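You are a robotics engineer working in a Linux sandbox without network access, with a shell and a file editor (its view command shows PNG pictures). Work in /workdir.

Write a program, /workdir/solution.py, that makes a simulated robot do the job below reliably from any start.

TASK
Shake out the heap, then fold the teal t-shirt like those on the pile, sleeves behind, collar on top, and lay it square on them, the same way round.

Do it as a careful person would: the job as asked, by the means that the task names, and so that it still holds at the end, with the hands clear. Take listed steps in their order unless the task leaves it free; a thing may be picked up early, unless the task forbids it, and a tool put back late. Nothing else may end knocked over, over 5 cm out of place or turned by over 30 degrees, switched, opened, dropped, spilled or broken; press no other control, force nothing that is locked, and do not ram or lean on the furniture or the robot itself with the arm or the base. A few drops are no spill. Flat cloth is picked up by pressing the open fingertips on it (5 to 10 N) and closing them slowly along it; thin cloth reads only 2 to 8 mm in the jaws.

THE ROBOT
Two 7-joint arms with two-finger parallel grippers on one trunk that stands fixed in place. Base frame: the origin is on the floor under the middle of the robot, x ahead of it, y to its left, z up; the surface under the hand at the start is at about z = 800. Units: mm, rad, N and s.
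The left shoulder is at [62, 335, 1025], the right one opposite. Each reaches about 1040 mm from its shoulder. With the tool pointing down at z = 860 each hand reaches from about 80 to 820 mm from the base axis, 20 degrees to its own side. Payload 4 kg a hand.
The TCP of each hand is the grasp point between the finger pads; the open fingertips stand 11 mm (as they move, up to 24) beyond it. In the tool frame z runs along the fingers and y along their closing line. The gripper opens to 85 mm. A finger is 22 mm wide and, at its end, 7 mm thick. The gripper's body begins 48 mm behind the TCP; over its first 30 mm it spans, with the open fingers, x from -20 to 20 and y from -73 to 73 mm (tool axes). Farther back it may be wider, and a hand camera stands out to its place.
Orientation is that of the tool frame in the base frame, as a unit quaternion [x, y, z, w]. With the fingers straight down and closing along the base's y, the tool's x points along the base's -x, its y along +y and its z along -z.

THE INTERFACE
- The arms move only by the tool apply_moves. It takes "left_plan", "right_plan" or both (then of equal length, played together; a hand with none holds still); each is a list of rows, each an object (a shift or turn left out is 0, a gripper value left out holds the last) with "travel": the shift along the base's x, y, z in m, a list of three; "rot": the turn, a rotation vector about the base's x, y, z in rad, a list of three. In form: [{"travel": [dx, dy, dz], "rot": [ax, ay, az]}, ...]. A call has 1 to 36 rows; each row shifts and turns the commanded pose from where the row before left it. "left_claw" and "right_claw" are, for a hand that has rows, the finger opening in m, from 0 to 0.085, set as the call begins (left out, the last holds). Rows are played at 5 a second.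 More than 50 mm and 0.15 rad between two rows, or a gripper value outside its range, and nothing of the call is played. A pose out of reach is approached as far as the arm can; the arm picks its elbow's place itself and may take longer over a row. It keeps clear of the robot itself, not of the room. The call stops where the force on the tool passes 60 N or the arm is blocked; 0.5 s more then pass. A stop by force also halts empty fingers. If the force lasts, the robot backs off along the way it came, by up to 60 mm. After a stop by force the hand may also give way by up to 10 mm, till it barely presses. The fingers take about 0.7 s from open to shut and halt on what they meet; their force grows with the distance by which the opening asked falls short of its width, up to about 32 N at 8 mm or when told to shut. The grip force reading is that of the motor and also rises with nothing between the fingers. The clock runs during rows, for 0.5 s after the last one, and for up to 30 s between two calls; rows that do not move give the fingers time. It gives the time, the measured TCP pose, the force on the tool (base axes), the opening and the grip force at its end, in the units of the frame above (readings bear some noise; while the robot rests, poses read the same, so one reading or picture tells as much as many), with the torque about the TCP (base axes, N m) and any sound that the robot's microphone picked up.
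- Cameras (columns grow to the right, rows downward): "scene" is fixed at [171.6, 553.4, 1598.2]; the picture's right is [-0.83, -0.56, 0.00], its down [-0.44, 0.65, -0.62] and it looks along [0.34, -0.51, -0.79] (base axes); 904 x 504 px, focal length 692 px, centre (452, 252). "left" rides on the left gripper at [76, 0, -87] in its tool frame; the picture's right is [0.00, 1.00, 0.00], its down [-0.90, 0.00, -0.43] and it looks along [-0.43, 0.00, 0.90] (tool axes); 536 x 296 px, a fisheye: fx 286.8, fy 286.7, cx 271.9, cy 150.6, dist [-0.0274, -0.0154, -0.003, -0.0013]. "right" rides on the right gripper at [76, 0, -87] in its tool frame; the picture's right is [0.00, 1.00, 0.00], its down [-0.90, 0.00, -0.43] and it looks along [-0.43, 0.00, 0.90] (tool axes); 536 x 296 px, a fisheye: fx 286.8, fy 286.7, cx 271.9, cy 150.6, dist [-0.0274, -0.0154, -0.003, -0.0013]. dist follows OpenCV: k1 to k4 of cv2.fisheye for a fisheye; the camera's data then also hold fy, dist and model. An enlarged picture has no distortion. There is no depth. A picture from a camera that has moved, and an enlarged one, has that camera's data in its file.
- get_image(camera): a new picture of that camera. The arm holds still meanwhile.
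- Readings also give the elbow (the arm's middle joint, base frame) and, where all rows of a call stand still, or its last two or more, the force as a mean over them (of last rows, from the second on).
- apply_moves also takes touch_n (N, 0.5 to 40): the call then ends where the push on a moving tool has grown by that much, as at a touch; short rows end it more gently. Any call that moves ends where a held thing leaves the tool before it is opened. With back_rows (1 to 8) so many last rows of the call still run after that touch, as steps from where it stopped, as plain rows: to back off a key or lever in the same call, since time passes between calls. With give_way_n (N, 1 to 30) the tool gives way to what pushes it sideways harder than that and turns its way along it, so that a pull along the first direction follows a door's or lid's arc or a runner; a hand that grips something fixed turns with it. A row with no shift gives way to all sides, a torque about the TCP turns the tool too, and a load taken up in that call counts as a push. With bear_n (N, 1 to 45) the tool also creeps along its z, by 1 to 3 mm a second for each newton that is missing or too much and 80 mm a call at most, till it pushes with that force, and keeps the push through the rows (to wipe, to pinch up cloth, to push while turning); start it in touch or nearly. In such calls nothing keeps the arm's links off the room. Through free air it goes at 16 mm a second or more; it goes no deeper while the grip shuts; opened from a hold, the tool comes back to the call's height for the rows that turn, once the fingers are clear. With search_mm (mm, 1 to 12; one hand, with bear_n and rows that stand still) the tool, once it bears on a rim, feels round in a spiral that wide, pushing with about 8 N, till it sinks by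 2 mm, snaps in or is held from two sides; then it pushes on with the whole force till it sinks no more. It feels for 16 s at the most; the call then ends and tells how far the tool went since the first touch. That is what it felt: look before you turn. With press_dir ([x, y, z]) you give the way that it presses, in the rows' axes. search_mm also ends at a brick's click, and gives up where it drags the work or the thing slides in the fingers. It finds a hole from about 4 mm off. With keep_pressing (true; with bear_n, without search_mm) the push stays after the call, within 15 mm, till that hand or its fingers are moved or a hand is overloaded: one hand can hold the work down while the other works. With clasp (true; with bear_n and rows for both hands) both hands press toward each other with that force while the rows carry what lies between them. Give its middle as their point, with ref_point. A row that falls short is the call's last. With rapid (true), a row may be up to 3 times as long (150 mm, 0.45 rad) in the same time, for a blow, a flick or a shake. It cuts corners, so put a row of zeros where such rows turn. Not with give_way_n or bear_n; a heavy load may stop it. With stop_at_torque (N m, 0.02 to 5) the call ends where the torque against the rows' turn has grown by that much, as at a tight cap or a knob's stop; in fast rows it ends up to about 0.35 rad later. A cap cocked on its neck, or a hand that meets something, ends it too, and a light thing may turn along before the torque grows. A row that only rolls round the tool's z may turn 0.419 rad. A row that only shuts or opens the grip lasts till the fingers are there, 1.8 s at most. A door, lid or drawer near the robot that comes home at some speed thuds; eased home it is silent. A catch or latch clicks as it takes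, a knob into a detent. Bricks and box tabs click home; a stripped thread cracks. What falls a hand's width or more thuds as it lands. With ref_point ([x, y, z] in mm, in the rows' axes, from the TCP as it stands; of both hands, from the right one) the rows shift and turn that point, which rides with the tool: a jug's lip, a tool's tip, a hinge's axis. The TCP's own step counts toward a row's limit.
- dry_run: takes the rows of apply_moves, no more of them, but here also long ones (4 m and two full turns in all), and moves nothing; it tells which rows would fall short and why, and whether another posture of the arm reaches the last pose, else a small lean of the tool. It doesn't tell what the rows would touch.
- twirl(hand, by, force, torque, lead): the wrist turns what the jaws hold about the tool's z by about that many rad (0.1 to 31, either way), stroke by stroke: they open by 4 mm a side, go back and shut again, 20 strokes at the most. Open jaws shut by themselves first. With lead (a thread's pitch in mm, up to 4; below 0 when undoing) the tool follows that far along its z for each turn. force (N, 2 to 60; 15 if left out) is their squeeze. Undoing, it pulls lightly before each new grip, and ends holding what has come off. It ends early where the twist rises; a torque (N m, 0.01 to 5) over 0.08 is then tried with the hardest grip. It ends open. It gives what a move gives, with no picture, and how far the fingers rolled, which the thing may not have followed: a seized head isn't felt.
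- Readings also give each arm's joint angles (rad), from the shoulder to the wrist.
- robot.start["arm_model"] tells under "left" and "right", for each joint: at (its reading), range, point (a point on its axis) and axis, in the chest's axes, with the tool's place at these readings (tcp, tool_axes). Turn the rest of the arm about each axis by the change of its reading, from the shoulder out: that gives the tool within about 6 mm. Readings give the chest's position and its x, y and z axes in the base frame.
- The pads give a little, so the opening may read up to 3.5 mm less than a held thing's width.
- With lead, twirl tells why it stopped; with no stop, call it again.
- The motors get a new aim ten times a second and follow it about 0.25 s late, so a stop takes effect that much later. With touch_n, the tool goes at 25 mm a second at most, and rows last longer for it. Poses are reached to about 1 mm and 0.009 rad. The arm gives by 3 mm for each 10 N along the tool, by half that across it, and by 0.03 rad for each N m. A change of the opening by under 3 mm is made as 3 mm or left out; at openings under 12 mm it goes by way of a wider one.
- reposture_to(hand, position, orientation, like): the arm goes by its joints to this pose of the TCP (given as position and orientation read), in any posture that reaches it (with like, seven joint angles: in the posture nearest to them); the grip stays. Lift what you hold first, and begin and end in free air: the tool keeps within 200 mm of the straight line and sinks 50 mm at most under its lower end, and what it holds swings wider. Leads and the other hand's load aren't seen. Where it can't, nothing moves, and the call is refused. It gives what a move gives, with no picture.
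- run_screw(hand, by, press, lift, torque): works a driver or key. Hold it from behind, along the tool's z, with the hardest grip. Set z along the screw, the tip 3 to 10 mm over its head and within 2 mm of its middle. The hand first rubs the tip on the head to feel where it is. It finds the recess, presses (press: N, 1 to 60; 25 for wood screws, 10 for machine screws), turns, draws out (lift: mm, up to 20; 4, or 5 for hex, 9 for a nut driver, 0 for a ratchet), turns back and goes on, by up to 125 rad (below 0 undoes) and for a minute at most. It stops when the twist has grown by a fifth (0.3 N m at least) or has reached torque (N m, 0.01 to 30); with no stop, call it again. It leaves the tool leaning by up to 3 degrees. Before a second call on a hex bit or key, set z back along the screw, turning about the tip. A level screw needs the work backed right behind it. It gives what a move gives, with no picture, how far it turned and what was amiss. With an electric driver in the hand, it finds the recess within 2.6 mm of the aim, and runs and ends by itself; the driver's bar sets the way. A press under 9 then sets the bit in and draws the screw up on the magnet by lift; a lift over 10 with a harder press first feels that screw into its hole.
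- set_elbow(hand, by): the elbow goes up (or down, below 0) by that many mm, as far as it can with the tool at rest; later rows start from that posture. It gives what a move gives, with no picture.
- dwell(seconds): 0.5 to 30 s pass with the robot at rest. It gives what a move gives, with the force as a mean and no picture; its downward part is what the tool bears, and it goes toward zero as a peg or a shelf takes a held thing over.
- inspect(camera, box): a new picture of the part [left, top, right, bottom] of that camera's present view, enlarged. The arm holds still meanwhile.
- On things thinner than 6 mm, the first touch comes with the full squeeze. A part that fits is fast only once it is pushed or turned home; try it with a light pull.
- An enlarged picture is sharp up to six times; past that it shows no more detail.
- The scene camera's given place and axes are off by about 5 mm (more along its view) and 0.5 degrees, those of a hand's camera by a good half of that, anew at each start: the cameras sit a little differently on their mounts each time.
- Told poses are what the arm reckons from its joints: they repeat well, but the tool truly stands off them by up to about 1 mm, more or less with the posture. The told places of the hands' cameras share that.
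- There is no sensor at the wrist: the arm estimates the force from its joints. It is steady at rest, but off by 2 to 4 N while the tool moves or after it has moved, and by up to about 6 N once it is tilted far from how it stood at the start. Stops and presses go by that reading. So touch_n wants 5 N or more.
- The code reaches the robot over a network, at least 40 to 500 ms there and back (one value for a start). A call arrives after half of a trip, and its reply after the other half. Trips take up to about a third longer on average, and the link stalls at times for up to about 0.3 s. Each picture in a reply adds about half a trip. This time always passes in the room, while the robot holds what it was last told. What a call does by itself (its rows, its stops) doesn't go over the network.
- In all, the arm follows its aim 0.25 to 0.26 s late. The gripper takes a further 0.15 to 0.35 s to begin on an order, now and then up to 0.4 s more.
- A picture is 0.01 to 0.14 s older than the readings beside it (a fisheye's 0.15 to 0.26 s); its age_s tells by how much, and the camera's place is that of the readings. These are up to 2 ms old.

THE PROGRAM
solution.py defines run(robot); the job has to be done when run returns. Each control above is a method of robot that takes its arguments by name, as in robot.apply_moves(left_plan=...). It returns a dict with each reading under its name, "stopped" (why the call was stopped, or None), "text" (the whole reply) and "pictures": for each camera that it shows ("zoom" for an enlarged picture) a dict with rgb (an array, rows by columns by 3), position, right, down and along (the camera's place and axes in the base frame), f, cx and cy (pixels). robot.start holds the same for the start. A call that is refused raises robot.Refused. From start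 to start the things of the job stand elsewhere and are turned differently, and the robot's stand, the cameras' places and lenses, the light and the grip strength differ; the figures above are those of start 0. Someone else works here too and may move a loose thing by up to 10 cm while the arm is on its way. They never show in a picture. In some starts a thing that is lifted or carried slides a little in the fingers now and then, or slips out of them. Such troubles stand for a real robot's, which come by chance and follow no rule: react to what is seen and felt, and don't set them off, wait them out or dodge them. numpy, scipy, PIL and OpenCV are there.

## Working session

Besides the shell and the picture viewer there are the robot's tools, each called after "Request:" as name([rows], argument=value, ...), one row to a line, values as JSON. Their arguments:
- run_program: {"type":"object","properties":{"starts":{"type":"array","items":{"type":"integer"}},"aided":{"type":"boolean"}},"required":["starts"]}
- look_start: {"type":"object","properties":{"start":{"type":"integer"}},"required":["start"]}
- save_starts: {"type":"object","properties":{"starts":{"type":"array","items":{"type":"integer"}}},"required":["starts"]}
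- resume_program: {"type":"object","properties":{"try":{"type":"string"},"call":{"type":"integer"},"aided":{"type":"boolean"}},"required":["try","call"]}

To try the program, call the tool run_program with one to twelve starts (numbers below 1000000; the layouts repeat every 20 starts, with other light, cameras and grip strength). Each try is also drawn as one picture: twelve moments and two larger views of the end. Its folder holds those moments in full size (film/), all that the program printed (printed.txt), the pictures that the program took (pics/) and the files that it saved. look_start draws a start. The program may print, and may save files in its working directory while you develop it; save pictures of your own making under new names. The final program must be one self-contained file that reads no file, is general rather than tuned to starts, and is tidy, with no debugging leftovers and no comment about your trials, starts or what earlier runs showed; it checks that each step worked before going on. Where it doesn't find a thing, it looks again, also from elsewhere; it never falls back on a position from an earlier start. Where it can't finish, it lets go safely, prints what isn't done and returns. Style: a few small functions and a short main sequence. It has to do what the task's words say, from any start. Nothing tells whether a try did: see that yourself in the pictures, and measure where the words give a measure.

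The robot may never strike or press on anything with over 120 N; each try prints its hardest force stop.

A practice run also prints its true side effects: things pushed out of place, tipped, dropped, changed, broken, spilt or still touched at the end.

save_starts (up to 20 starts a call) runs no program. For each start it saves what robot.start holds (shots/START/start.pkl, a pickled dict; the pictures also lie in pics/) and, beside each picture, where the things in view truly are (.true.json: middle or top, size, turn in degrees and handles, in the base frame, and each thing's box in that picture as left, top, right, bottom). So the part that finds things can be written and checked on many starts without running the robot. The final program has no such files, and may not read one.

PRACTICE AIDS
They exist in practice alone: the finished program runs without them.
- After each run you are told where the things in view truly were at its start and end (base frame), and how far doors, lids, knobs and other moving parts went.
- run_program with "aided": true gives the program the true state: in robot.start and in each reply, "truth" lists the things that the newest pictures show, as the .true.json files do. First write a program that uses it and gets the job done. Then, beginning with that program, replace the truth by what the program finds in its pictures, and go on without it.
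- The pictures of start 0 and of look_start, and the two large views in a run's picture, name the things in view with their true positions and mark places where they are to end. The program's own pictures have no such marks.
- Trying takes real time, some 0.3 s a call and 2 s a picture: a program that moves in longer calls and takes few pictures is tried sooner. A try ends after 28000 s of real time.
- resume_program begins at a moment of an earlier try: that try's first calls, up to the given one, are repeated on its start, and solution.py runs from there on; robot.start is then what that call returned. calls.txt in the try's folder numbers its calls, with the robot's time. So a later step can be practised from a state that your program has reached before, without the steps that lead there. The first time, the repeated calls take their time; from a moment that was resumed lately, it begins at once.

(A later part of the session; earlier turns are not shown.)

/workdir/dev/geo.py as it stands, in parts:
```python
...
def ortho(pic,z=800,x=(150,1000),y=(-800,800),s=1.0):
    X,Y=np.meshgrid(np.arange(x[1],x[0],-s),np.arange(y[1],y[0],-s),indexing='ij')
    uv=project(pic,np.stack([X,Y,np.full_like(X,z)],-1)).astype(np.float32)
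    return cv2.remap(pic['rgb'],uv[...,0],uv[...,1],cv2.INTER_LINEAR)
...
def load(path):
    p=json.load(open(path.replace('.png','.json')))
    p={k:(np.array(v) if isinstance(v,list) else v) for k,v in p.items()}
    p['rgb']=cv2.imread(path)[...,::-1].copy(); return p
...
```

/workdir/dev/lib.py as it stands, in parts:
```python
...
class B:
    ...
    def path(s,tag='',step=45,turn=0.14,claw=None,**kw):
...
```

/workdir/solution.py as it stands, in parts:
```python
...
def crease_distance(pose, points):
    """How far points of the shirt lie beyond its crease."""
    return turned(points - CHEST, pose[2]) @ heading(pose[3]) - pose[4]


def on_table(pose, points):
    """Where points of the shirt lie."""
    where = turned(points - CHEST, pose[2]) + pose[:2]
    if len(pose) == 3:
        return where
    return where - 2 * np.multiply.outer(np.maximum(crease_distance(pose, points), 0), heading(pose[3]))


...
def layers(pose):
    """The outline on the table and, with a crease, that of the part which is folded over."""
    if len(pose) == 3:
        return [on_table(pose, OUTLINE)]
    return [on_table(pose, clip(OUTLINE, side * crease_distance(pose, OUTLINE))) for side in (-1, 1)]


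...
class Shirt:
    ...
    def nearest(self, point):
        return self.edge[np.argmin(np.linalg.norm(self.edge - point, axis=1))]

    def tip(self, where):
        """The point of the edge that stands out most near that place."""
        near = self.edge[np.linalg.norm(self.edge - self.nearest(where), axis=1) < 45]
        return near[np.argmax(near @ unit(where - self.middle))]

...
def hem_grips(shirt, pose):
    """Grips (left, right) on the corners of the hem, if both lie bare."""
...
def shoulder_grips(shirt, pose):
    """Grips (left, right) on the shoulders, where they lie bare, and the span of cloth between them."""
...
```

```bash
cd /workdir && cat dev/fake.py dev/kin.py dev/t8.py; grep -n "TROUBLE" -B24 runs/012_start9/log.txt | head -30 | cut -c1-250;  grep -n "held thing" -B14 runs/012_start16/log.txt | head -18 | cut -c1-250
```

```text
import sys,pickle,os; sys.path.insert(0,'/workdir/dev'); sys.path.insert(0,'/workdir')
import numpy as np
from scipy.spatial.transform import Rotation as R
from geo import load
class Fake:
    fake=True
    class Refused(Exception): pass
    def __init__(s,k):
        s.start=pickle.load(open(f'/workdir/shots/{k}/start.pkl','rb')); s.s=dict(s.start); s.s['text']=''; s.s['stopped']=None
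    def reposture_to(s,hand,position,orientation,like):
        s.s[hand+'_position']=position; s.s[hand+'_orientation']=orientation; s.s[hand+'_joint angles']=like; return dict(s.s)
    def apply_moves(s,rapid=False,**a):
        m=3 if rapid else 1
        for h in ('left','right'):
            for r in a.get(h+'_plan',[]):
                assert np.linalg.norm(r['travel'])<=0.05*m and np.linalg.norm(r.get('rot',[0,0,0]))<=0.15*m,(r,m)
                s.s[h+'_position']=list(np.array(s.s[h+'_position'])+1000*np.array(r['travel']))
                s.s[h+'_orientation']=list((R.from_rotvec(r.get('rot',[0,0,0]))*R.from_quat(s.s[h+'_orientation'])).as_quat())
            if h+'_claw' in a: s.s[h+'_opening']=max(a[h+'_claw']*1000,2.5)
        s.s['time']+=0.2*len(a.get('left_plan',a.get('right_plan')))+0.7
        return dict(s.s)
    def inspect(s,camera,box):
        return dict(s.s,pictures={'zoom':load('/workdir/runs/004_start1/pics/'+('005' if camera=='left' or s.s['right_position'][1]>-250 else '006')+'_zoom.png')})
    def dwell(s,seconds): return dict(s.s)
    def get_image(s,camera): return dict(s.s)
if __name__=='__main__':
    import solution; os.chdir('/tmp'); solution.run(Fake(int(sys.argv[1])))
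import numpy as np, pickle
from scipy.spatial.transform import Rotation as Rot
AM=pickle.load(open('/workdir/shots/0/start.pkl','rb'))['arm_model']
CH=np.array([0,0,1024.8])
def rodr(a,t):
    K=np.array([[0,-a[2],a[1]],[a[2],0,-a[0]],[-a[1],a[0],0]]); return np.eye(3)+np.sin(t)*K+(1-np.cos(t))*K@K
def fk(h,q):
    m=AM[h]; R=np.eye(3); t=np.zeros(3); pts=[]; axs=[]
    for i in range(7):
        p=np.array(m['point'][i]); a=np.array(m['axis'][i]); a=a/np.linalg.norm(a)
        pts.append(R@p+t+CH); axs.append(R@a)
        Ri=rodr(a,q[i]-m['at'][i]); t=t+R@(p-Ri@p); R=R@Ri
    return R@np.array(m['tcp'])+t+CH, R@np.array(m['tool_axes']).T, np.array(pts), np.array(axs)
def ik(h,p,rot,q0,it=200,pull=0.02):
    q=np.array(q0,float); rg=np.array(AM[h]['range']); Rt=rot.as_matrix()
    for k in range(it):
        P,R,pts,axs=fk(h,q)
        e=np.r_[(np.array(p)-P)/300,Rot.from_matrix(Rt@R.T).as_rotvec()]
        if np.linalg.norm(e)<1e-3: break
        J=np.vstack([np.cross(axs,P-pts).T/300,axs.T])
        e=e*min(1,0.3/np.linalg.norm(e))
        dq=J.T@np.linalg.solve(J@J.T+1e-3*np.eye(6),e)
        at=((q<=rg[:,0]+0.03)&(dq<0))|((q>=rg[:,1]-0.03)&(dq>0))
        if at.any():
            J[:,at]=0; dq=J.T@np.linalg.solve(J@J.T+1e-3*np.eye(6),e)
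        q=np.clip(q+dq,rg[:,0]+0.03,rg[:,1]-0.03)
    P,R,pts,axs=fk(h,q)
    return q,np.linalg.norm(P-p),np.linalg.norm(Rot.from_matrix(Rt@R.T).as_rotvec()),pts
import sys,glob,os; sys.path.insert(0,'/workdir/dev'); sys.path.insert(0,'/workdir')
from geo import load,save
from fake import Fake
import solution
from solution import *
def lg(*a):
    if a and str(a[0]).startswith('#') and len(sys.argv)>1: print(str(a[0])[:150])
    solution._LOG.append("")
    if a and not str(a[0]).startswith(('#',' ')): print(*a)
solution.log=lg; solution.close_view=lambda a:None; P["cap"]=1e9
class F(Fake):
    seq=[7,21,37,54,72,90,103,116,135,129,132,162]
    def inspect(s,camera,box):
        return dict(s.s,pictures={'zoom':load(f'/workdir/runs/011_start5/pics/{s.seq.pop(0):03d}_zoom.png')})
solution.DIAGONAL=530
solution.DIAGONAL=560
import builtins
n=[0]; _b=solution.between
def eg(shirt,hand,origin,_e=solution.end_grip):
    n[0]+=1
    if n[0]==3: solution.DIAGONAL=0
    return _e(shirt,hand,origin)
solution.end_grip=eg
solution._run(F(5))
17-      q [-0.2, -0.1, 0.5, 1.7, 0.0, 1.5, 0.8] [0.7, 1.0, -0.3, 0.9, 0.2, 1.2, -1.0]
18-#10 t=36.5 w=267 apply_m grab<shake_out L[271, 539, 1100, 0, 0, 0] f[1, 0, -1] o85.2 R[495, 153, 817, 0, 0, 0] f[1, 0, 6] o40.8  
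19-      q [-0.2, -0.1, 0.5, 1.7, 0.0, 1.5, 0.8] [0.7, 1.0, -0.3, 0.9, 0.2, 1.2, -1.0]
20-#11 t=39.8 w=350 apply_m shut_on_cloth<grab L[271, 539, 1100, 0, 0, 0] f[1, 0, -1] o85.2 R[495, 151, 817, 0, 0, 0] f[0, -1, 7] o8.8  
21-      q [-0.2, -0.1, 0.5, 1.7, 0.0, 1.5, 0.8] [0.7, 1.0, -0.3, 0.9, 0.2, 1.2, -1.0]
22-OP shake_out right 8.8
23-#12 t=42.8 w=413 apply_m hang_and_drag<shake_out L[271, 539, 1100, 0, 0, 0] f[1, 0, -1] o85.2 R[479, 361, 1395, 36, 62, 0] f[-1, -3, -3] o7.2  
24-      q [-0.2, -0.1, 0.5, 1.7, 0.0, 1.5, 0.8] [0.9, 0.5, -0.2, 0.8, 0.2, 0.7, -1.1]
25-#13 t=46.5 w=471 apply_m shake<hang_and_drag L[271, 539, 1100, 0, 0, 0] f[1, 0, -2] o85.2 R[478, 361, 1396, 36, 62, 0] f[-1, -3, -2] o7.2  
26-      q [-0.2, -0.1, 0.5, 1.7, 0.0, 1.5, 0.8] [0.9, 0.5, -0.2, 0.8, 0.2, 0.7, -1.1]
27-#14 t=50.8 w=541 apply_m hang_and_drag<shake_out L[271, 539, 1100, 0, 0, 0] f[0, 0, -1] o85.2 R[481, -79, 875, 0, 0, 0] f[0, 0, 1] o6.8  
28-      q [-0.2, -0.1, 0.5, 1.7, 0.0, 1.5, 0.8] [0.4, 0.6, -0.2, 1.6, 0.1, 1.0, -0.6]
29-#15 t=52.6 w=565 apply_m reach<shake_out L[390, 379, 1249, 24, 0, 0] f[3, -2, 0] o85.2 R[481, -79, 875, 0, 0, 0] f[1, 0, 1] o6.8  
30-      q [0.0, -0.2, 0.2, 1.4, -0.0, 1.5, 0.1] [0.4, 0.6, -0.2, 1.6, 0.1, 1.0, -0.6]
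31-#17 t=54.1 w=588 inspect picture<shake_out L[389, 380, 1250, 25, 0, 0] f[2, -2, 0] o85.2 R[481, -79, 875, 0, 0, 0] f[1, 0, 1] o6.8  
32-   TRUTH {'own_corners': [[445.0, -12.0, 802.0], [464.0, 6.0, 828.0], [521.0, 23.0, 801.0], [403.0, 75.0, 801.0]], 'neck': [511.0, 154.0, 815.0], 'lies_open': 0.28, 'top_z': 903.0, 'corners': [[414.0, 162.0, 803.0], [435.0, -70.0, 861.0], [540.0, 
33-#18 t=57.8 w=635 apply_m reach<set_down L[493, 167, 890, 0, 0, -8] f[0, 0, 0] o40.4 R[481, -79, 875, 0, 0, 0] f[1, 0, 1] o6.8  
34-      q [0.3, 0.5, -0.0, 1.7, 0.0, 1.0, -0.2] [0.4, 0.6, -0.2, 1.6, 0.1, 1.0, -0.6]
35-#19 t=60.1 w=663 apply_m set_down<pinch L[493, 166, 807, 0, 0, -8] f[0, -1, 1] o40.4 R[481, -79, 875, 0, 0, 0] f[1, 0, 1] o6.8  
36-      q [0.3, 0.6, -0.0, 1.8, 0.0, 0.8, -0.2] [0.4, 0.6, -0.2, 1.6, 0.1, 1.0, -0.6]
37-#20 t=62.2 w=699 apply_m set_down<pinch L[493, 165, 805, 0, 0, -8] f[-1, 0, 7] o40.8 R[481, -79, 875, 0, 0, 0] f[1, 0, 1] o6.8  
38-      q [0.3, 0.6, -0.0, 1.8, 0.0, 0.7, -0.2] [0.4, 0.6, -0.2, 1.6, 0.1, 1.0, -0.6]
39-#21 t=64.0 w=733 apply_m shut_on_cloth<pinch L[494, 164, 806, 0, 0, -9] f[-1, -2, 7] o0.0 R[481, -79, 875, 0, 0, 0] f[1, 1, 0] o6.8  
40-      q [0.3, 0.6, -0.0, 1.8, 0.0, 0.8, -0.2] [0.4, 0.6, -0.2, 1.6, 0.1, 1.0, -0.6]
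41:TROUBLE 64 the left hand holds no cloth
--
216-#113 t=283.2 w=3724 apply_m shut_on_cloth<pinch L[481, 539, 876, 0, 0, 0] f[0, -1, -1] o2.4 R[500, 121, 804, 0, 0, 6] f[-2, 0, 7] o2.8  
217-      q [-0.8, 0.6, -0.4, 1.6, 0.3, 1.0, 0.2] [0.7, 1.0, -0.3, 1.0, 0.3, 1.2, -0.9]
218-SPAN 425 2.8
219-#114 t=286.0 w=3756 apply_m carry_pair<hoist L[439, 441, 1300, 17, 5, -3] f[0, -1, -1] o2.4 R[439, 16, 1295, 17, 16, 3] f[-1, -1, 0] o2.4  
398-      q [-0.5, 0.5, -0.1, 1.6, 0.1, 1.0, 0.4] [0.5, 1.0, -0.6, 0.9, 0.5, 1.4, -0.8]
399-#206 t=419.1 w=4767 apply_m set_down<pinch L[480, 540, 875, 0, 0, 0] f[-2, -1, -1] o2.0 R[538, 82, 806, 0, 0, 10] f[1, 1, 2] o40.0  
400-      q [-0.5, 0.5, -0.1, 1.6, 0.1, 1.0, 0.4] [0.5, 1.0, -0.6, 1.0, 0.5, 1.2, -0.8]
401-#207 t=420.9 w=4787 apply_m set_down<pinch L[480, 539, 875, 0, 0, 0] f[-2, 0, -1] o2.0 R[538, 83, 805, 0, 0, 10] f[1, 0, 7] o40.0  
402-      q [-0.5, 0.5, -0.1, 1.6, 0.1, 1.0, 0.4] [0.5, 1.0, -0.6, 1.0, 0.5, 1.2, -0.8]
403-#208 t=422.3 w=4804 apply_m shut_on_cloth<pinch L[480, 539, 875, 0, 0, 0] f[-2, -1, -1] o2.0 R[539, 83, 806, 0, 0, 10] f[1, 3, 7] o1.5  
404-      q [-0.5, 0.5, -0.1, 1.6, 0.1, 1.0, 0.4] [0.5, 1.0, -0.6, 1.0, 0.5, 1.2, -0.8]
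405-SPAN 465 1.5
406-#209 t=423.7 w=4824 apply_m let_go<shake_out L[480, 539, 875, 0, 0, 0] f[-2, -1, -1] o36.0 R[539, 83, 806, 0, 0, 10] f[1, 2, 7] o1.5  
407-      q [-0.5, 0.5, -0.1, 1.6, 0.1, 1.0, 0.4] [0.5, 1.0, -0.6, 1.0, 0.5, 1.2, -0.8]
408-#210 t=424.9 w=4839 apply_m let_go<shake_out L[479, 540, 945, 0, 0, 0] f[0, 0, 0] o36.0 R[539, 83, 806, 0, 0, 10] f[1, 2, 7] o1.5  
409-      q [-0.5, 0.4, -0.1, 1.5, 0.1, 1.2, 0.4] [0.5, 1.0, -0.6, 1.0, 0.5, 1.2, -0.8]
410-#211 t=426.1 w=4855 apply_m park<shake_out L[270, 540, 1099, 0, 0, 0] f[-1, 0, 0] o36.0 R[539, 83, 806, 0, 0, 10] f[1, 2, 7] o1.5  
411-      q [-0.8, -0.0, 0.0, 1.7, -0.0, 1.5, 0.8] [0.5, 1.0, -0.6, 1.0, 0.5, 1.2, -0.8]
412:#212 t=428.8 w=4896 apply_m hang_and_drag<shake_out L[270, 540, 1100, 0, 0, 0] f[0, 0, -1] o36.0 R[479, 358, 1394, 37, 61, 0] f[0, 2, 3] o0.0 stopped in row 9 (right hand): the held thing left the tool; the commanded pose is now the measured one 
413-      q [-0.8, -0.0, 0.0, 1.6, -0.0, 1.5, 0.8] [0.8, 0.5, -0.6, 0.7, 0.5, 0.7, -1.3]
414:TROUBLE 429 stopped in row 9 (right hand): the held thing left the tool; the commanded pose is now the measured one
```

```bash
cd /workdir && cp dev/job.py dev/job012.py && cp dev/mot.py dev/mot012.py && grep -v '^      q\|TRUTH' runs/011_start5/log.txt | sed -n '/FOLD -1/,/BUNDLE/p' | cut -c1-200 | head -40; grep -n "" runs/011_start5/calls.txt | sed -n 84,100p;  grep -v '^      q\|TRUTH' runs/012_start16/log.txt | sed -n '/FOLD -1/,/HEM/p' | cut -c1-200 | head -20
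```

```text
FOLD -1 [92. 99.] [181.  68.] 2.2 4.1
#86 t=191.9 w=1776 apply_m fold_over<fold_side L[486, 396, 810, 4, 1, -97] f[-2, 1, 3] o2.2 R[520, 143, 812, 0, 0, 83] f[-1, -1, 3] o4.1  
#87 t=193.3 w=1797 apply_m let_go<fold_over L[485, 397, 811, 4, 1, -97] f[-1, 0, 2] o28.5 R[519, 142, 810, 0, 0, 83] f[-1, 0, 2] o28.1  
#88 t=194.4 w=1810 apply_m let_go<fold_over L[486, 396, 881, 4, 1, -97] f[-1, -1, -2] o28.5 R[519, 142, 881, 0, 0, 83] f[1, -1, 0] o28.1  
#89 t=197.1 w=1819 apply_m reach<look L[390, 231, 1310, 25, 0, 0] f[1, 1, -2] o85.1 R[419, -250, 1179, 25, 0, 0] f[-1, 1, 1] o85.1  
#91 t=198.2 w=1823 inspect picture<look L[390, 230, 1309, 25, 0, 0] f[-1, 0, -1] o85.1 R[420, -249, 1180, 25, 0, 0] f[-1, -1, 0] o85.1  
#92 t=198.2 w=1824 inspect close_view<fold_and_stack L[390, 230, 1309, 25, 0, 0] f[-1, 0, -1] o85.1 R[420, -249, 1180, 25, 0, 0] f[-1, -1, 0] o85.1  
EDGE [522. 108. 265.] [97. 95.] [97. 96.]
#93 t=202.0 w=1829 apply_m reach<pinch L[624, 421, 892, 0, 0, -5] f[1, 2, 0] o40.3 R[482, 433, 898, 39, 21, 28] f[-2, 0, 0] o40.3  
#94 t=203.9 w=1844 apply_m pinch<fold_hem L[626, 419, 806, 0, 0, -5] f[-1, 1, 1] o40.3 R[482, 434, 814, 39, 21, 28] f[0, 1, 0] o40.3  
#95 t=205.7 w=1864 apply_m pinch<fold_hem L[626, 419, 804, 0, 0, -5] f[-2, 1, 8] o40.3 R[482, 435, 811, 39, 21, 28] f[-1, 0, 6] o40.3  
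#96 t=207.1 w=1881 apply_m pinch<fold_hem L[626, 418, 805, 0, 0, -5] f[-1, -2, 7] o3.3 R[484, 434, 812, 39, 21, 28] f[0, 0, 6] o4.1  
HEM 428 [327. 331.] 3.3 4.1
#97 t=211.5 w=1933 apply_m fold_over<fold_hem L[596, 92, 817, 0, 0, -5] f[0, 0, 3] o3.3 R[452, 104, 821, 17, 19, 28] f[0, 0, 3] o3.7  
#98 t=213.1 w=1958 apply_m let_go<fold_over L[597, 93, 817, 0, 0, -5] f[1, 2, 1] o28.1 R[452, 104, 820, 17, 19, 28] f[-1, -1, 0] o27.8  
#99 t=214.8 w=1979 apply_m let_go<fold_over L[596, 93, 886, 0, 0, -5] f[-1, 0, 0] o28.1 R[452, 104, 889, 17, 19, 28] f[0, 0, 1] o27.8  
#100 t=217.2 w=1984 apply_m reach<find_pile L[596, 93, 886, 0, 0, -5] f[0, 2, 1] o28.1 R[420, -180, 1179, 25, 0, 0] f[0, 0, -2] o85.1  
#102 t=218.3 w=1987 inspect picture<find_pile L[596, 93, 886, 0, 0, -5] f[0, 2, 1] o28.1 R[420, -180, 1180, 25, 0, 0] f[0, 0, -1] o85.1  
#103 t=220.9 w=1990 apply_m reach<find_pile L[596, 93, 886, 0, 0, -5] f[0, 0, 1] o28.1 R[420, -321, 1181, 25, 0, 0] f[-1, 0, 1] o85.1  
#105 t=222.0 w=1993 inspect picture<find_pile L[596, 93, 886, 0, 0, -5] f[0, 0, 0] o28.1 R[420, -320, 1181, 25, 0, 0] f[-1, 0, 1] o85.1  
PILE [ 444. -219.] -0.6 843 [218. 181.]
#106 t=224.6 w=1997 apply_m reach<look L[391, 230, 1310, 25, 0, 0] f[-1, -1, 0] o85.1 R[420, -249, 1179, 25, 0, 0] f[0, 0, 0] o85.1  
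#108 t=225.7 w=2000 inspect picture<look L[390, 230, 1310, 25, 0, 0] f[0, 0, 0] o85.1 R[420, -249, 1179, 25, 0, 0] f[-1, -1, 0] o85.1  
#109 t=225.7 w=2001 inspect close_view<pick_bundle L[390, 230, 1310, 25, 0, 0] f[0, 0, 0] o85.1 R[420, -249, 1179, 25, 0, 0] f[-1, -1, 0] o85.1  
EDGE [523. 113. 267.] [99. 98.]
#110 t=229.8 w=2006 apply_m reach<pinch L[453, 49, 896, 26, -1, -3] f[0, 2, -1] o56.2 R[599, 53, 891, 0, 0, -3] f[0, -2, -1] o55.9  
#111 t=231.0 w=2014 apply_m pinch<pick_bundle L[452, 49, 824, 26, -1, -3] f[1, 0, 1] o56.2 R[599, 54, 820, 0, 0, -3] f[-1, -2, 0] o55.9  
#112 t=233.4 w=2045 apply_m pinch<pick_bundle L[453, 50, 807, 26, -1, -3] f[0, 2, 8] o57.0 R[600, 56, 802, 0, 1, -3] f[-2, 0, 8] o57.4  
#113 t=235.2 w=2076 apply_m pinch<pick_bundle L[454, 63, 808, 26, -1, -3] f[1, -2, 8] o38.5 R[601, 69, 802, 0, 0, -3] f[0, 0, 8] o39.6  
#114 t=237.8 w=2130 apply_m pinch<pick_bundle L[454, 75, 810, 26, -2, -3] f[1, -2, 9] o19.6 R[602, 82, 806, 0, 0, -3] f[-1, -3, 9] o20.4  
#115 t=239.9 w=2170 apply_m pinch<pick_bundle L[455, 77, 810, 26, -2, -3] f[0, 1, 10] o4.8 R[602, 84, 808, 0, 0, -3] f[-2, -1, 9] o8.5  
PICK {'opening': 56, 'inside': 24, 'roll': 0, 'force': 10, 'steps': 3, 'follow': 1} 4.8 8.5
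#116 t=241.1 w=2189 apply_m pick_bundle<fold_and_stack L[455, 108, 879, 26, -1, -3] f[0, -2, 0] o4.4 R[601, 112, 873, 0, 0, -3] f[-1, -1, 0] o7.8  
#117 t=241.1 w=2192 get_ima pick_bundle<fold_and_stack L[455, 108, 879, 26, -1, -3] f[0, -2, 0] o4.4 R[601, 112, 873, 0, 0, -3] f[-1, -1, 0] o7.8  
#118 t=241.1 w=2195 get_ima pick_bundle<fold_and_stack L[455, 108, 879, 26, -1, -3] f[0, -2, 0] o4.4 R[601, 112, 873, 0, 0, -3] f[-1, -1, 0] o7.8  
LIFTED 888.0 879 4.4 7.8
BUNDLE 240 157 67
84:84 187.3 s apply_moves
85:85 189.7 s apply_moves
86:86 191.9 s apply_moves
87:87 193.3 s apply_moves
88:88 194.4 s apply_moves
89:89 197.1 s apply_moves
90:90 198.2 s dwell
91:91 198.3 s inspect
92:92 198.5 s inspect
93:93 202.0 s apply_moves
94:94 203.9 s apply_moves
95:95 205.7 s apply_moves
96:96 207.1 s apply_moves
97:97 211.5 s apply_moves
98:98 213.1 s apply_moves
99:99 214.8 s apply_moves
100:100 217.2 s apply_moves
FOLD -1 [91. 97.] [231.  64.] 2.7 4.1
#101 t=222.2 w=1954 apply_m fold_over<fold_side L[475, 379, 811, 6, 0, -95] f[-2, -2, 0] o2.7 R[545, 121, 815, 0, 0, 85] f[-1, 1, 2] o4.1  
#102 t=223.4 w=1970 apply_m let_go<fold_over L[475, 380, 811, 6, 0, -95] f[-2, -1, 0] o27.5 R[545, 120, 812, 0, 0, 85] f[0, 0, 1] o28.1  
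#103 t=225.3 w=1988 apply_m let_go<fold_over L[475, 381, 880, 6, 1, -95] f[0, 0, 1] o27.5 R[545, 121, 883, 0, 0, 85] f[0, -1, 0] o28.1  
#104 t=228.0 w=1991 apply_m reach<withdraw L[391, 229, 1310, 25, 0, 0] f[1, -2, -1] o85.2 R[379, -251, 1179, 25, 0, 0] f[1, 0, 1] o85.2  
#106 t=229.1 w=1995 inspect picture<look L[390, 229, 1310, 25, 0, 0] f[-1, -1, 1] o85.2 R[380, -250, 1180, 25, 0, 0] f[1, 1, 1] o85.2  
#107 t=229.1 w=1996 inspect close_view<fold_sides L[390, 229, 1310, 25, 0, 0] f[-1, -1, 1] o85.2 R[380, -250, 1180, 25, 0, 0] f[1, 1, 1] o85.2  
STRIP [526.  90. 265.] [428. 199.] 0.851
#108 t=233.0 w=2001 apply_m reach<set_down L[621, 396, 892, 0, 0, -5] f[-1, -1, 0] o40.5 R[498, 414, 897, 37, 19, 27] f[2, 0, 2] o40.5  
#109 t=235.0 w=2015 apply_m set_down<pinch L[620, 396, 806, 0, 0, -5] f[-1, 0, 1] o40.5 R[499, 415, 814, 37, 19, 27] f[0, -1, 2] o40.5  
#110 t=236.8 w=2078 apply_m set_down<pinch L[620, 396, 804, 0, 0, -6] f[-2, 0, 8] o40.8 R[499, 415, 809, 38, 20, 27] f[0, 0, 6] o40.8  
#111 t=238.4 w=2128 apply_m shut_on_cloth<pinch L[622, 394, 805, 0, 0, -6] f[0, 0, 6] o3.2 R[500, 415, 811, 38, 20, 27] f[0, -2, 8] o3.2  
HEM [328. 337.] 3.2 3.2
```

```bash
cd /workdir && cat > dev/t12.py <<'EOF'
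import sys,glob,os,re,pickle; sys.path.insert(0,'dev'); sys.path.insert(0,'.')
from geo import load,save,ortho
from solution import *
import solution
solution.log=lambda *a: None
D=pickle.load(open('pics/laid.pkl','rb')); T=[]
def clearance(pose, point):
    other = layers(pose)[int(crease_distance(pose, point) < 0)].astype(np.float32)
    return -cv2.pointPolygonTest(other, on_table(pose, point).tolist(), True)
for x in D:
    s,cp=x['s'],x['cp']
    hem,sh=hem_grips(s,cp),shoulder_grips(s,cp)
    if x['fit']>0.9 and (sh or hem) or x['fit']<0.8: continue
    out=f"{x['d'][6:8]}/{x['d'][14:]:2s} {x['fit']:.2f} "
    sc=0.36; v=ortho(load(x['f']),805,x=(330,800),y=(-70,540),s=1/sc).copy()
    q=lambda p:(int((540-p[1])*sc),int((800-p[0])*sc))
    for side in (1,-1):
        pt=np.array([-97.,side*240]); p=on_table(cp,pt); off=np.linalg.norm(s.nearest(p)-p); g=s.tip(p)
        d=np.linalg.norm(x['c'][2:4,:2]-g,axis=1).min(); dn=np.linalg.norm(x['c'][2:4,:2]-s.nearest(p),axis=1).min()
        hem=np.linalg.norm(x['c'][:2,:2]-g,axis=1).min()
        out+=f" | off {off:3.0f} clear {clearance(cp,pt):4.0f} crease {abs(crease_distance(cp,pt)):4.0f} tip {d:3.0f} near {dn:3.0f} hem {hem:3.0f}"
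    print(out)
EOF
python3 dev/t12.py
```

```text
07/0  0.88  | off  24 clear   63 crease   98 tip 321 near 320 hem  10 | off  14 clear   13 crease  234 tip  30 near  68 hem 208
07/0  0.89  | off  26 clear   70 crease  266 tip  24 near  24 hem 295 | off   7 clear   14 crease  211 tip  34 near  23 hem 336
07/0  0.84  | off  18 clear   41 crease  254 tip   8 near   3 hem 311 | off  30 clear   17 crease  224 tip  10 near  24 hem 315
07/0  0.90  | off  24 clear  -10 crease  227 tip 227 near 190 hem   6 | off  42 clear   42 crease  251 tip 227 near 223 hem   6
07/10 0.82  | off   7 clear   11 crease  256 tip 102 near  83 hem   7 | off  25 clear   59 crease  127 tip   4 near  28 hem 353
07/10 0.88  | off   2 clear   36 crease  208 tip  21 near  13 hem 100 | off  10 clear   29 crease   29 tip  13 near  16 hem 335
07/10 0.87  | off  15 clear   28 crease  126 tip  80 near  82 hem 360 | off  43 clear  141 crease  302 tip   6 near  35 hem 171
07/2  0.86  | off  27 clear   43 crease  274 tip  74 near  68 hem  75 | off  26 clear   36 crease  111 tip   8 near   8 hem 318
07/2  0.90  | off  28 clear   48 crease  275 tip  11 near  11 hem 109 | off  45 clear   37 crease  115 tip   6 near  39 hem 342
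07/2  0.90  | off  24 clear   73 crease  279 tip  13 near  13 hem 110 | off  31 clear   45 crease  127 tip  63 near  63 hem 307
07/2  0.90  | off  25 clear   30 crease  267 tip  39 near  37 hem  77 | off  41 clear   43 crease  117 tip  39 near  47 hem 313
07/2  0.88  | off  44 clear   38 crease  265 tip  31 near  39 hem  57 | off  48 clear   45 crease   85 tip   9 near  37 hem 332
07/2  0.95  | off   0 clear   71 crease  277 tip   8 near   4 hem  83 | off  14 clear   35 crease   59 tip  20 near  20 hem 349
07/4  0.92  | off   5 clear    4 crease  253 tip  61 near  60 hem   9 | off  13 clear   51 crease  112 tip  12 near  16 hem 344
07/4  0.87  | off  16 clear   63 crease  231 tip  18 near  16 hem 158 | off   9 clear   26 crease   30 tip   3 near  25 hem 352
07/6  0.87  | off  29 clear    6 crease  259 tip  58 near  41 hem   5 | off  23 clear   48 crease  110 tip   3 near   6 hem 346
07/6  0.86  | off   4 clear   55 crease  216 tip  17 near  16 hem 166 | off   5 clear   10 crease   12 tip  12 near   4 hem 355
07/7  0.89  | off   2 clear   16 crease  264 tip  80 near  79 hem  44 | off   9 clear   44 crease  112 tip   6 near  10 hem 337
07/7  0.84  | off  43 clear   44 crease  102 tip 137 near 137 hem  30 | off  59 clear   20 crease  266 tip 147 near 148 hem   5
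07/8  0.90  | off  29 clear    3 crease  256 tip  76 near  61 hem  13 | off  26 clear   52 crease  119 tip   8 near  24 hem 350
07/9  0.91  | off   4 clear   32 crease  266 tip  87 near  88 hem  89 | off  19 clear   46 crease  120 tip  37 near   7 hem 339
10/11 0.88  | off   4 clear   97 crease  188 tip   0 near   3 hem 339 | off  33 clear   -4 crease  228 tip  74 near  30 hem  52
10/2  0.87  | off  13 clear  -18 crease  222 tip 168 near 169 hem  39 | off   4 clear   32 crease  258 tip 165 near 165 hem  44
10/4  0.89  | off   5 clear   57 crease  253 tip   4 near   4 hem  71 | off  13 clear   44 crease   62 tip  13 near   7 hem 334
10/8  0.91  | off  13 clear   36 crease  260 tip  15 near  15 hem  88 | off  24 clear   69 crease  140 tip  39 near   8 hem 348
11/11 0.88  | off   5 clear  109 crease  304 tip   8 near  14 hem 184 | off  47 clear   19 crease   37 tip  49 near  92 hem 262
11/13 0.80  | off   6 clear  -17 crease  153 tip  15 near  45 hem 111 | off  16 clear    1 crease    3 tip   6 near   6 hem 346
11/13 0.87  | off   8 clear   -4 crease  235 tip  59 near  60 hem  11 | off   8 clear    8 crease  245 tip  59 near  60 hem  11
11/13 0.85  | off  28 clear   19 crease  183 tip  56 near  12 hem  30 | off   2 clear   20 crease   16 tip  10 near   7 hem 335
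11/2  0.92  | off   0 clear   45 crease  257 tip  11 near   9 hem  61 | off  16 clear   47 crease   76 tip  14 near  14 hem 332
11/2  0.87  | off   1 clear    8 crease    7 tip  11 near   9 hem 327 | off  26 clear   -2 crease  172 tip 150 near 144 hem  34
11/3  0.91  | off   2 clear   78 crease  286 tip  10 near   8 hem 122 | off  47 clear   31 crease   55 tip   5 near  39 hem 326
11/3  0.86  | off  35 clear  113 crease  246 tip   7 near  26 hem 273 | off  22 clear   16 crease  216 tip  38 near  61 hem 233
12/11 0.84  | off  26 clear   87 crease  253 tip  12 near   5 hem 129 | off   6 clear   20 crease   25 tip   4 near   9 hem 341
12/15 0.88  | off  21 clear    6 crease  247 tip  47 near  31 hem  10 | off  10 clear   55 crease  109 tip   6 near   3 hem 311
12/3  0.91  | off  21 clear   -3 crease  241 tip  57 near  13 hem  25 | off  13 clear   88 crease  151 tip   4 near   4 hem 337
12/3  0.89  | off  28 clear   17 crease  226 tip  46 near  14 hem  99 | off   5 clear  110 crease  215 tip   2 near   2 hem 332
12/9  0.90  | off  39 clear   56 crease  118 tip 151 near 108 hem 360 | off   1 clear   -4 crease  248 tip 184 near 178 hem  59
```

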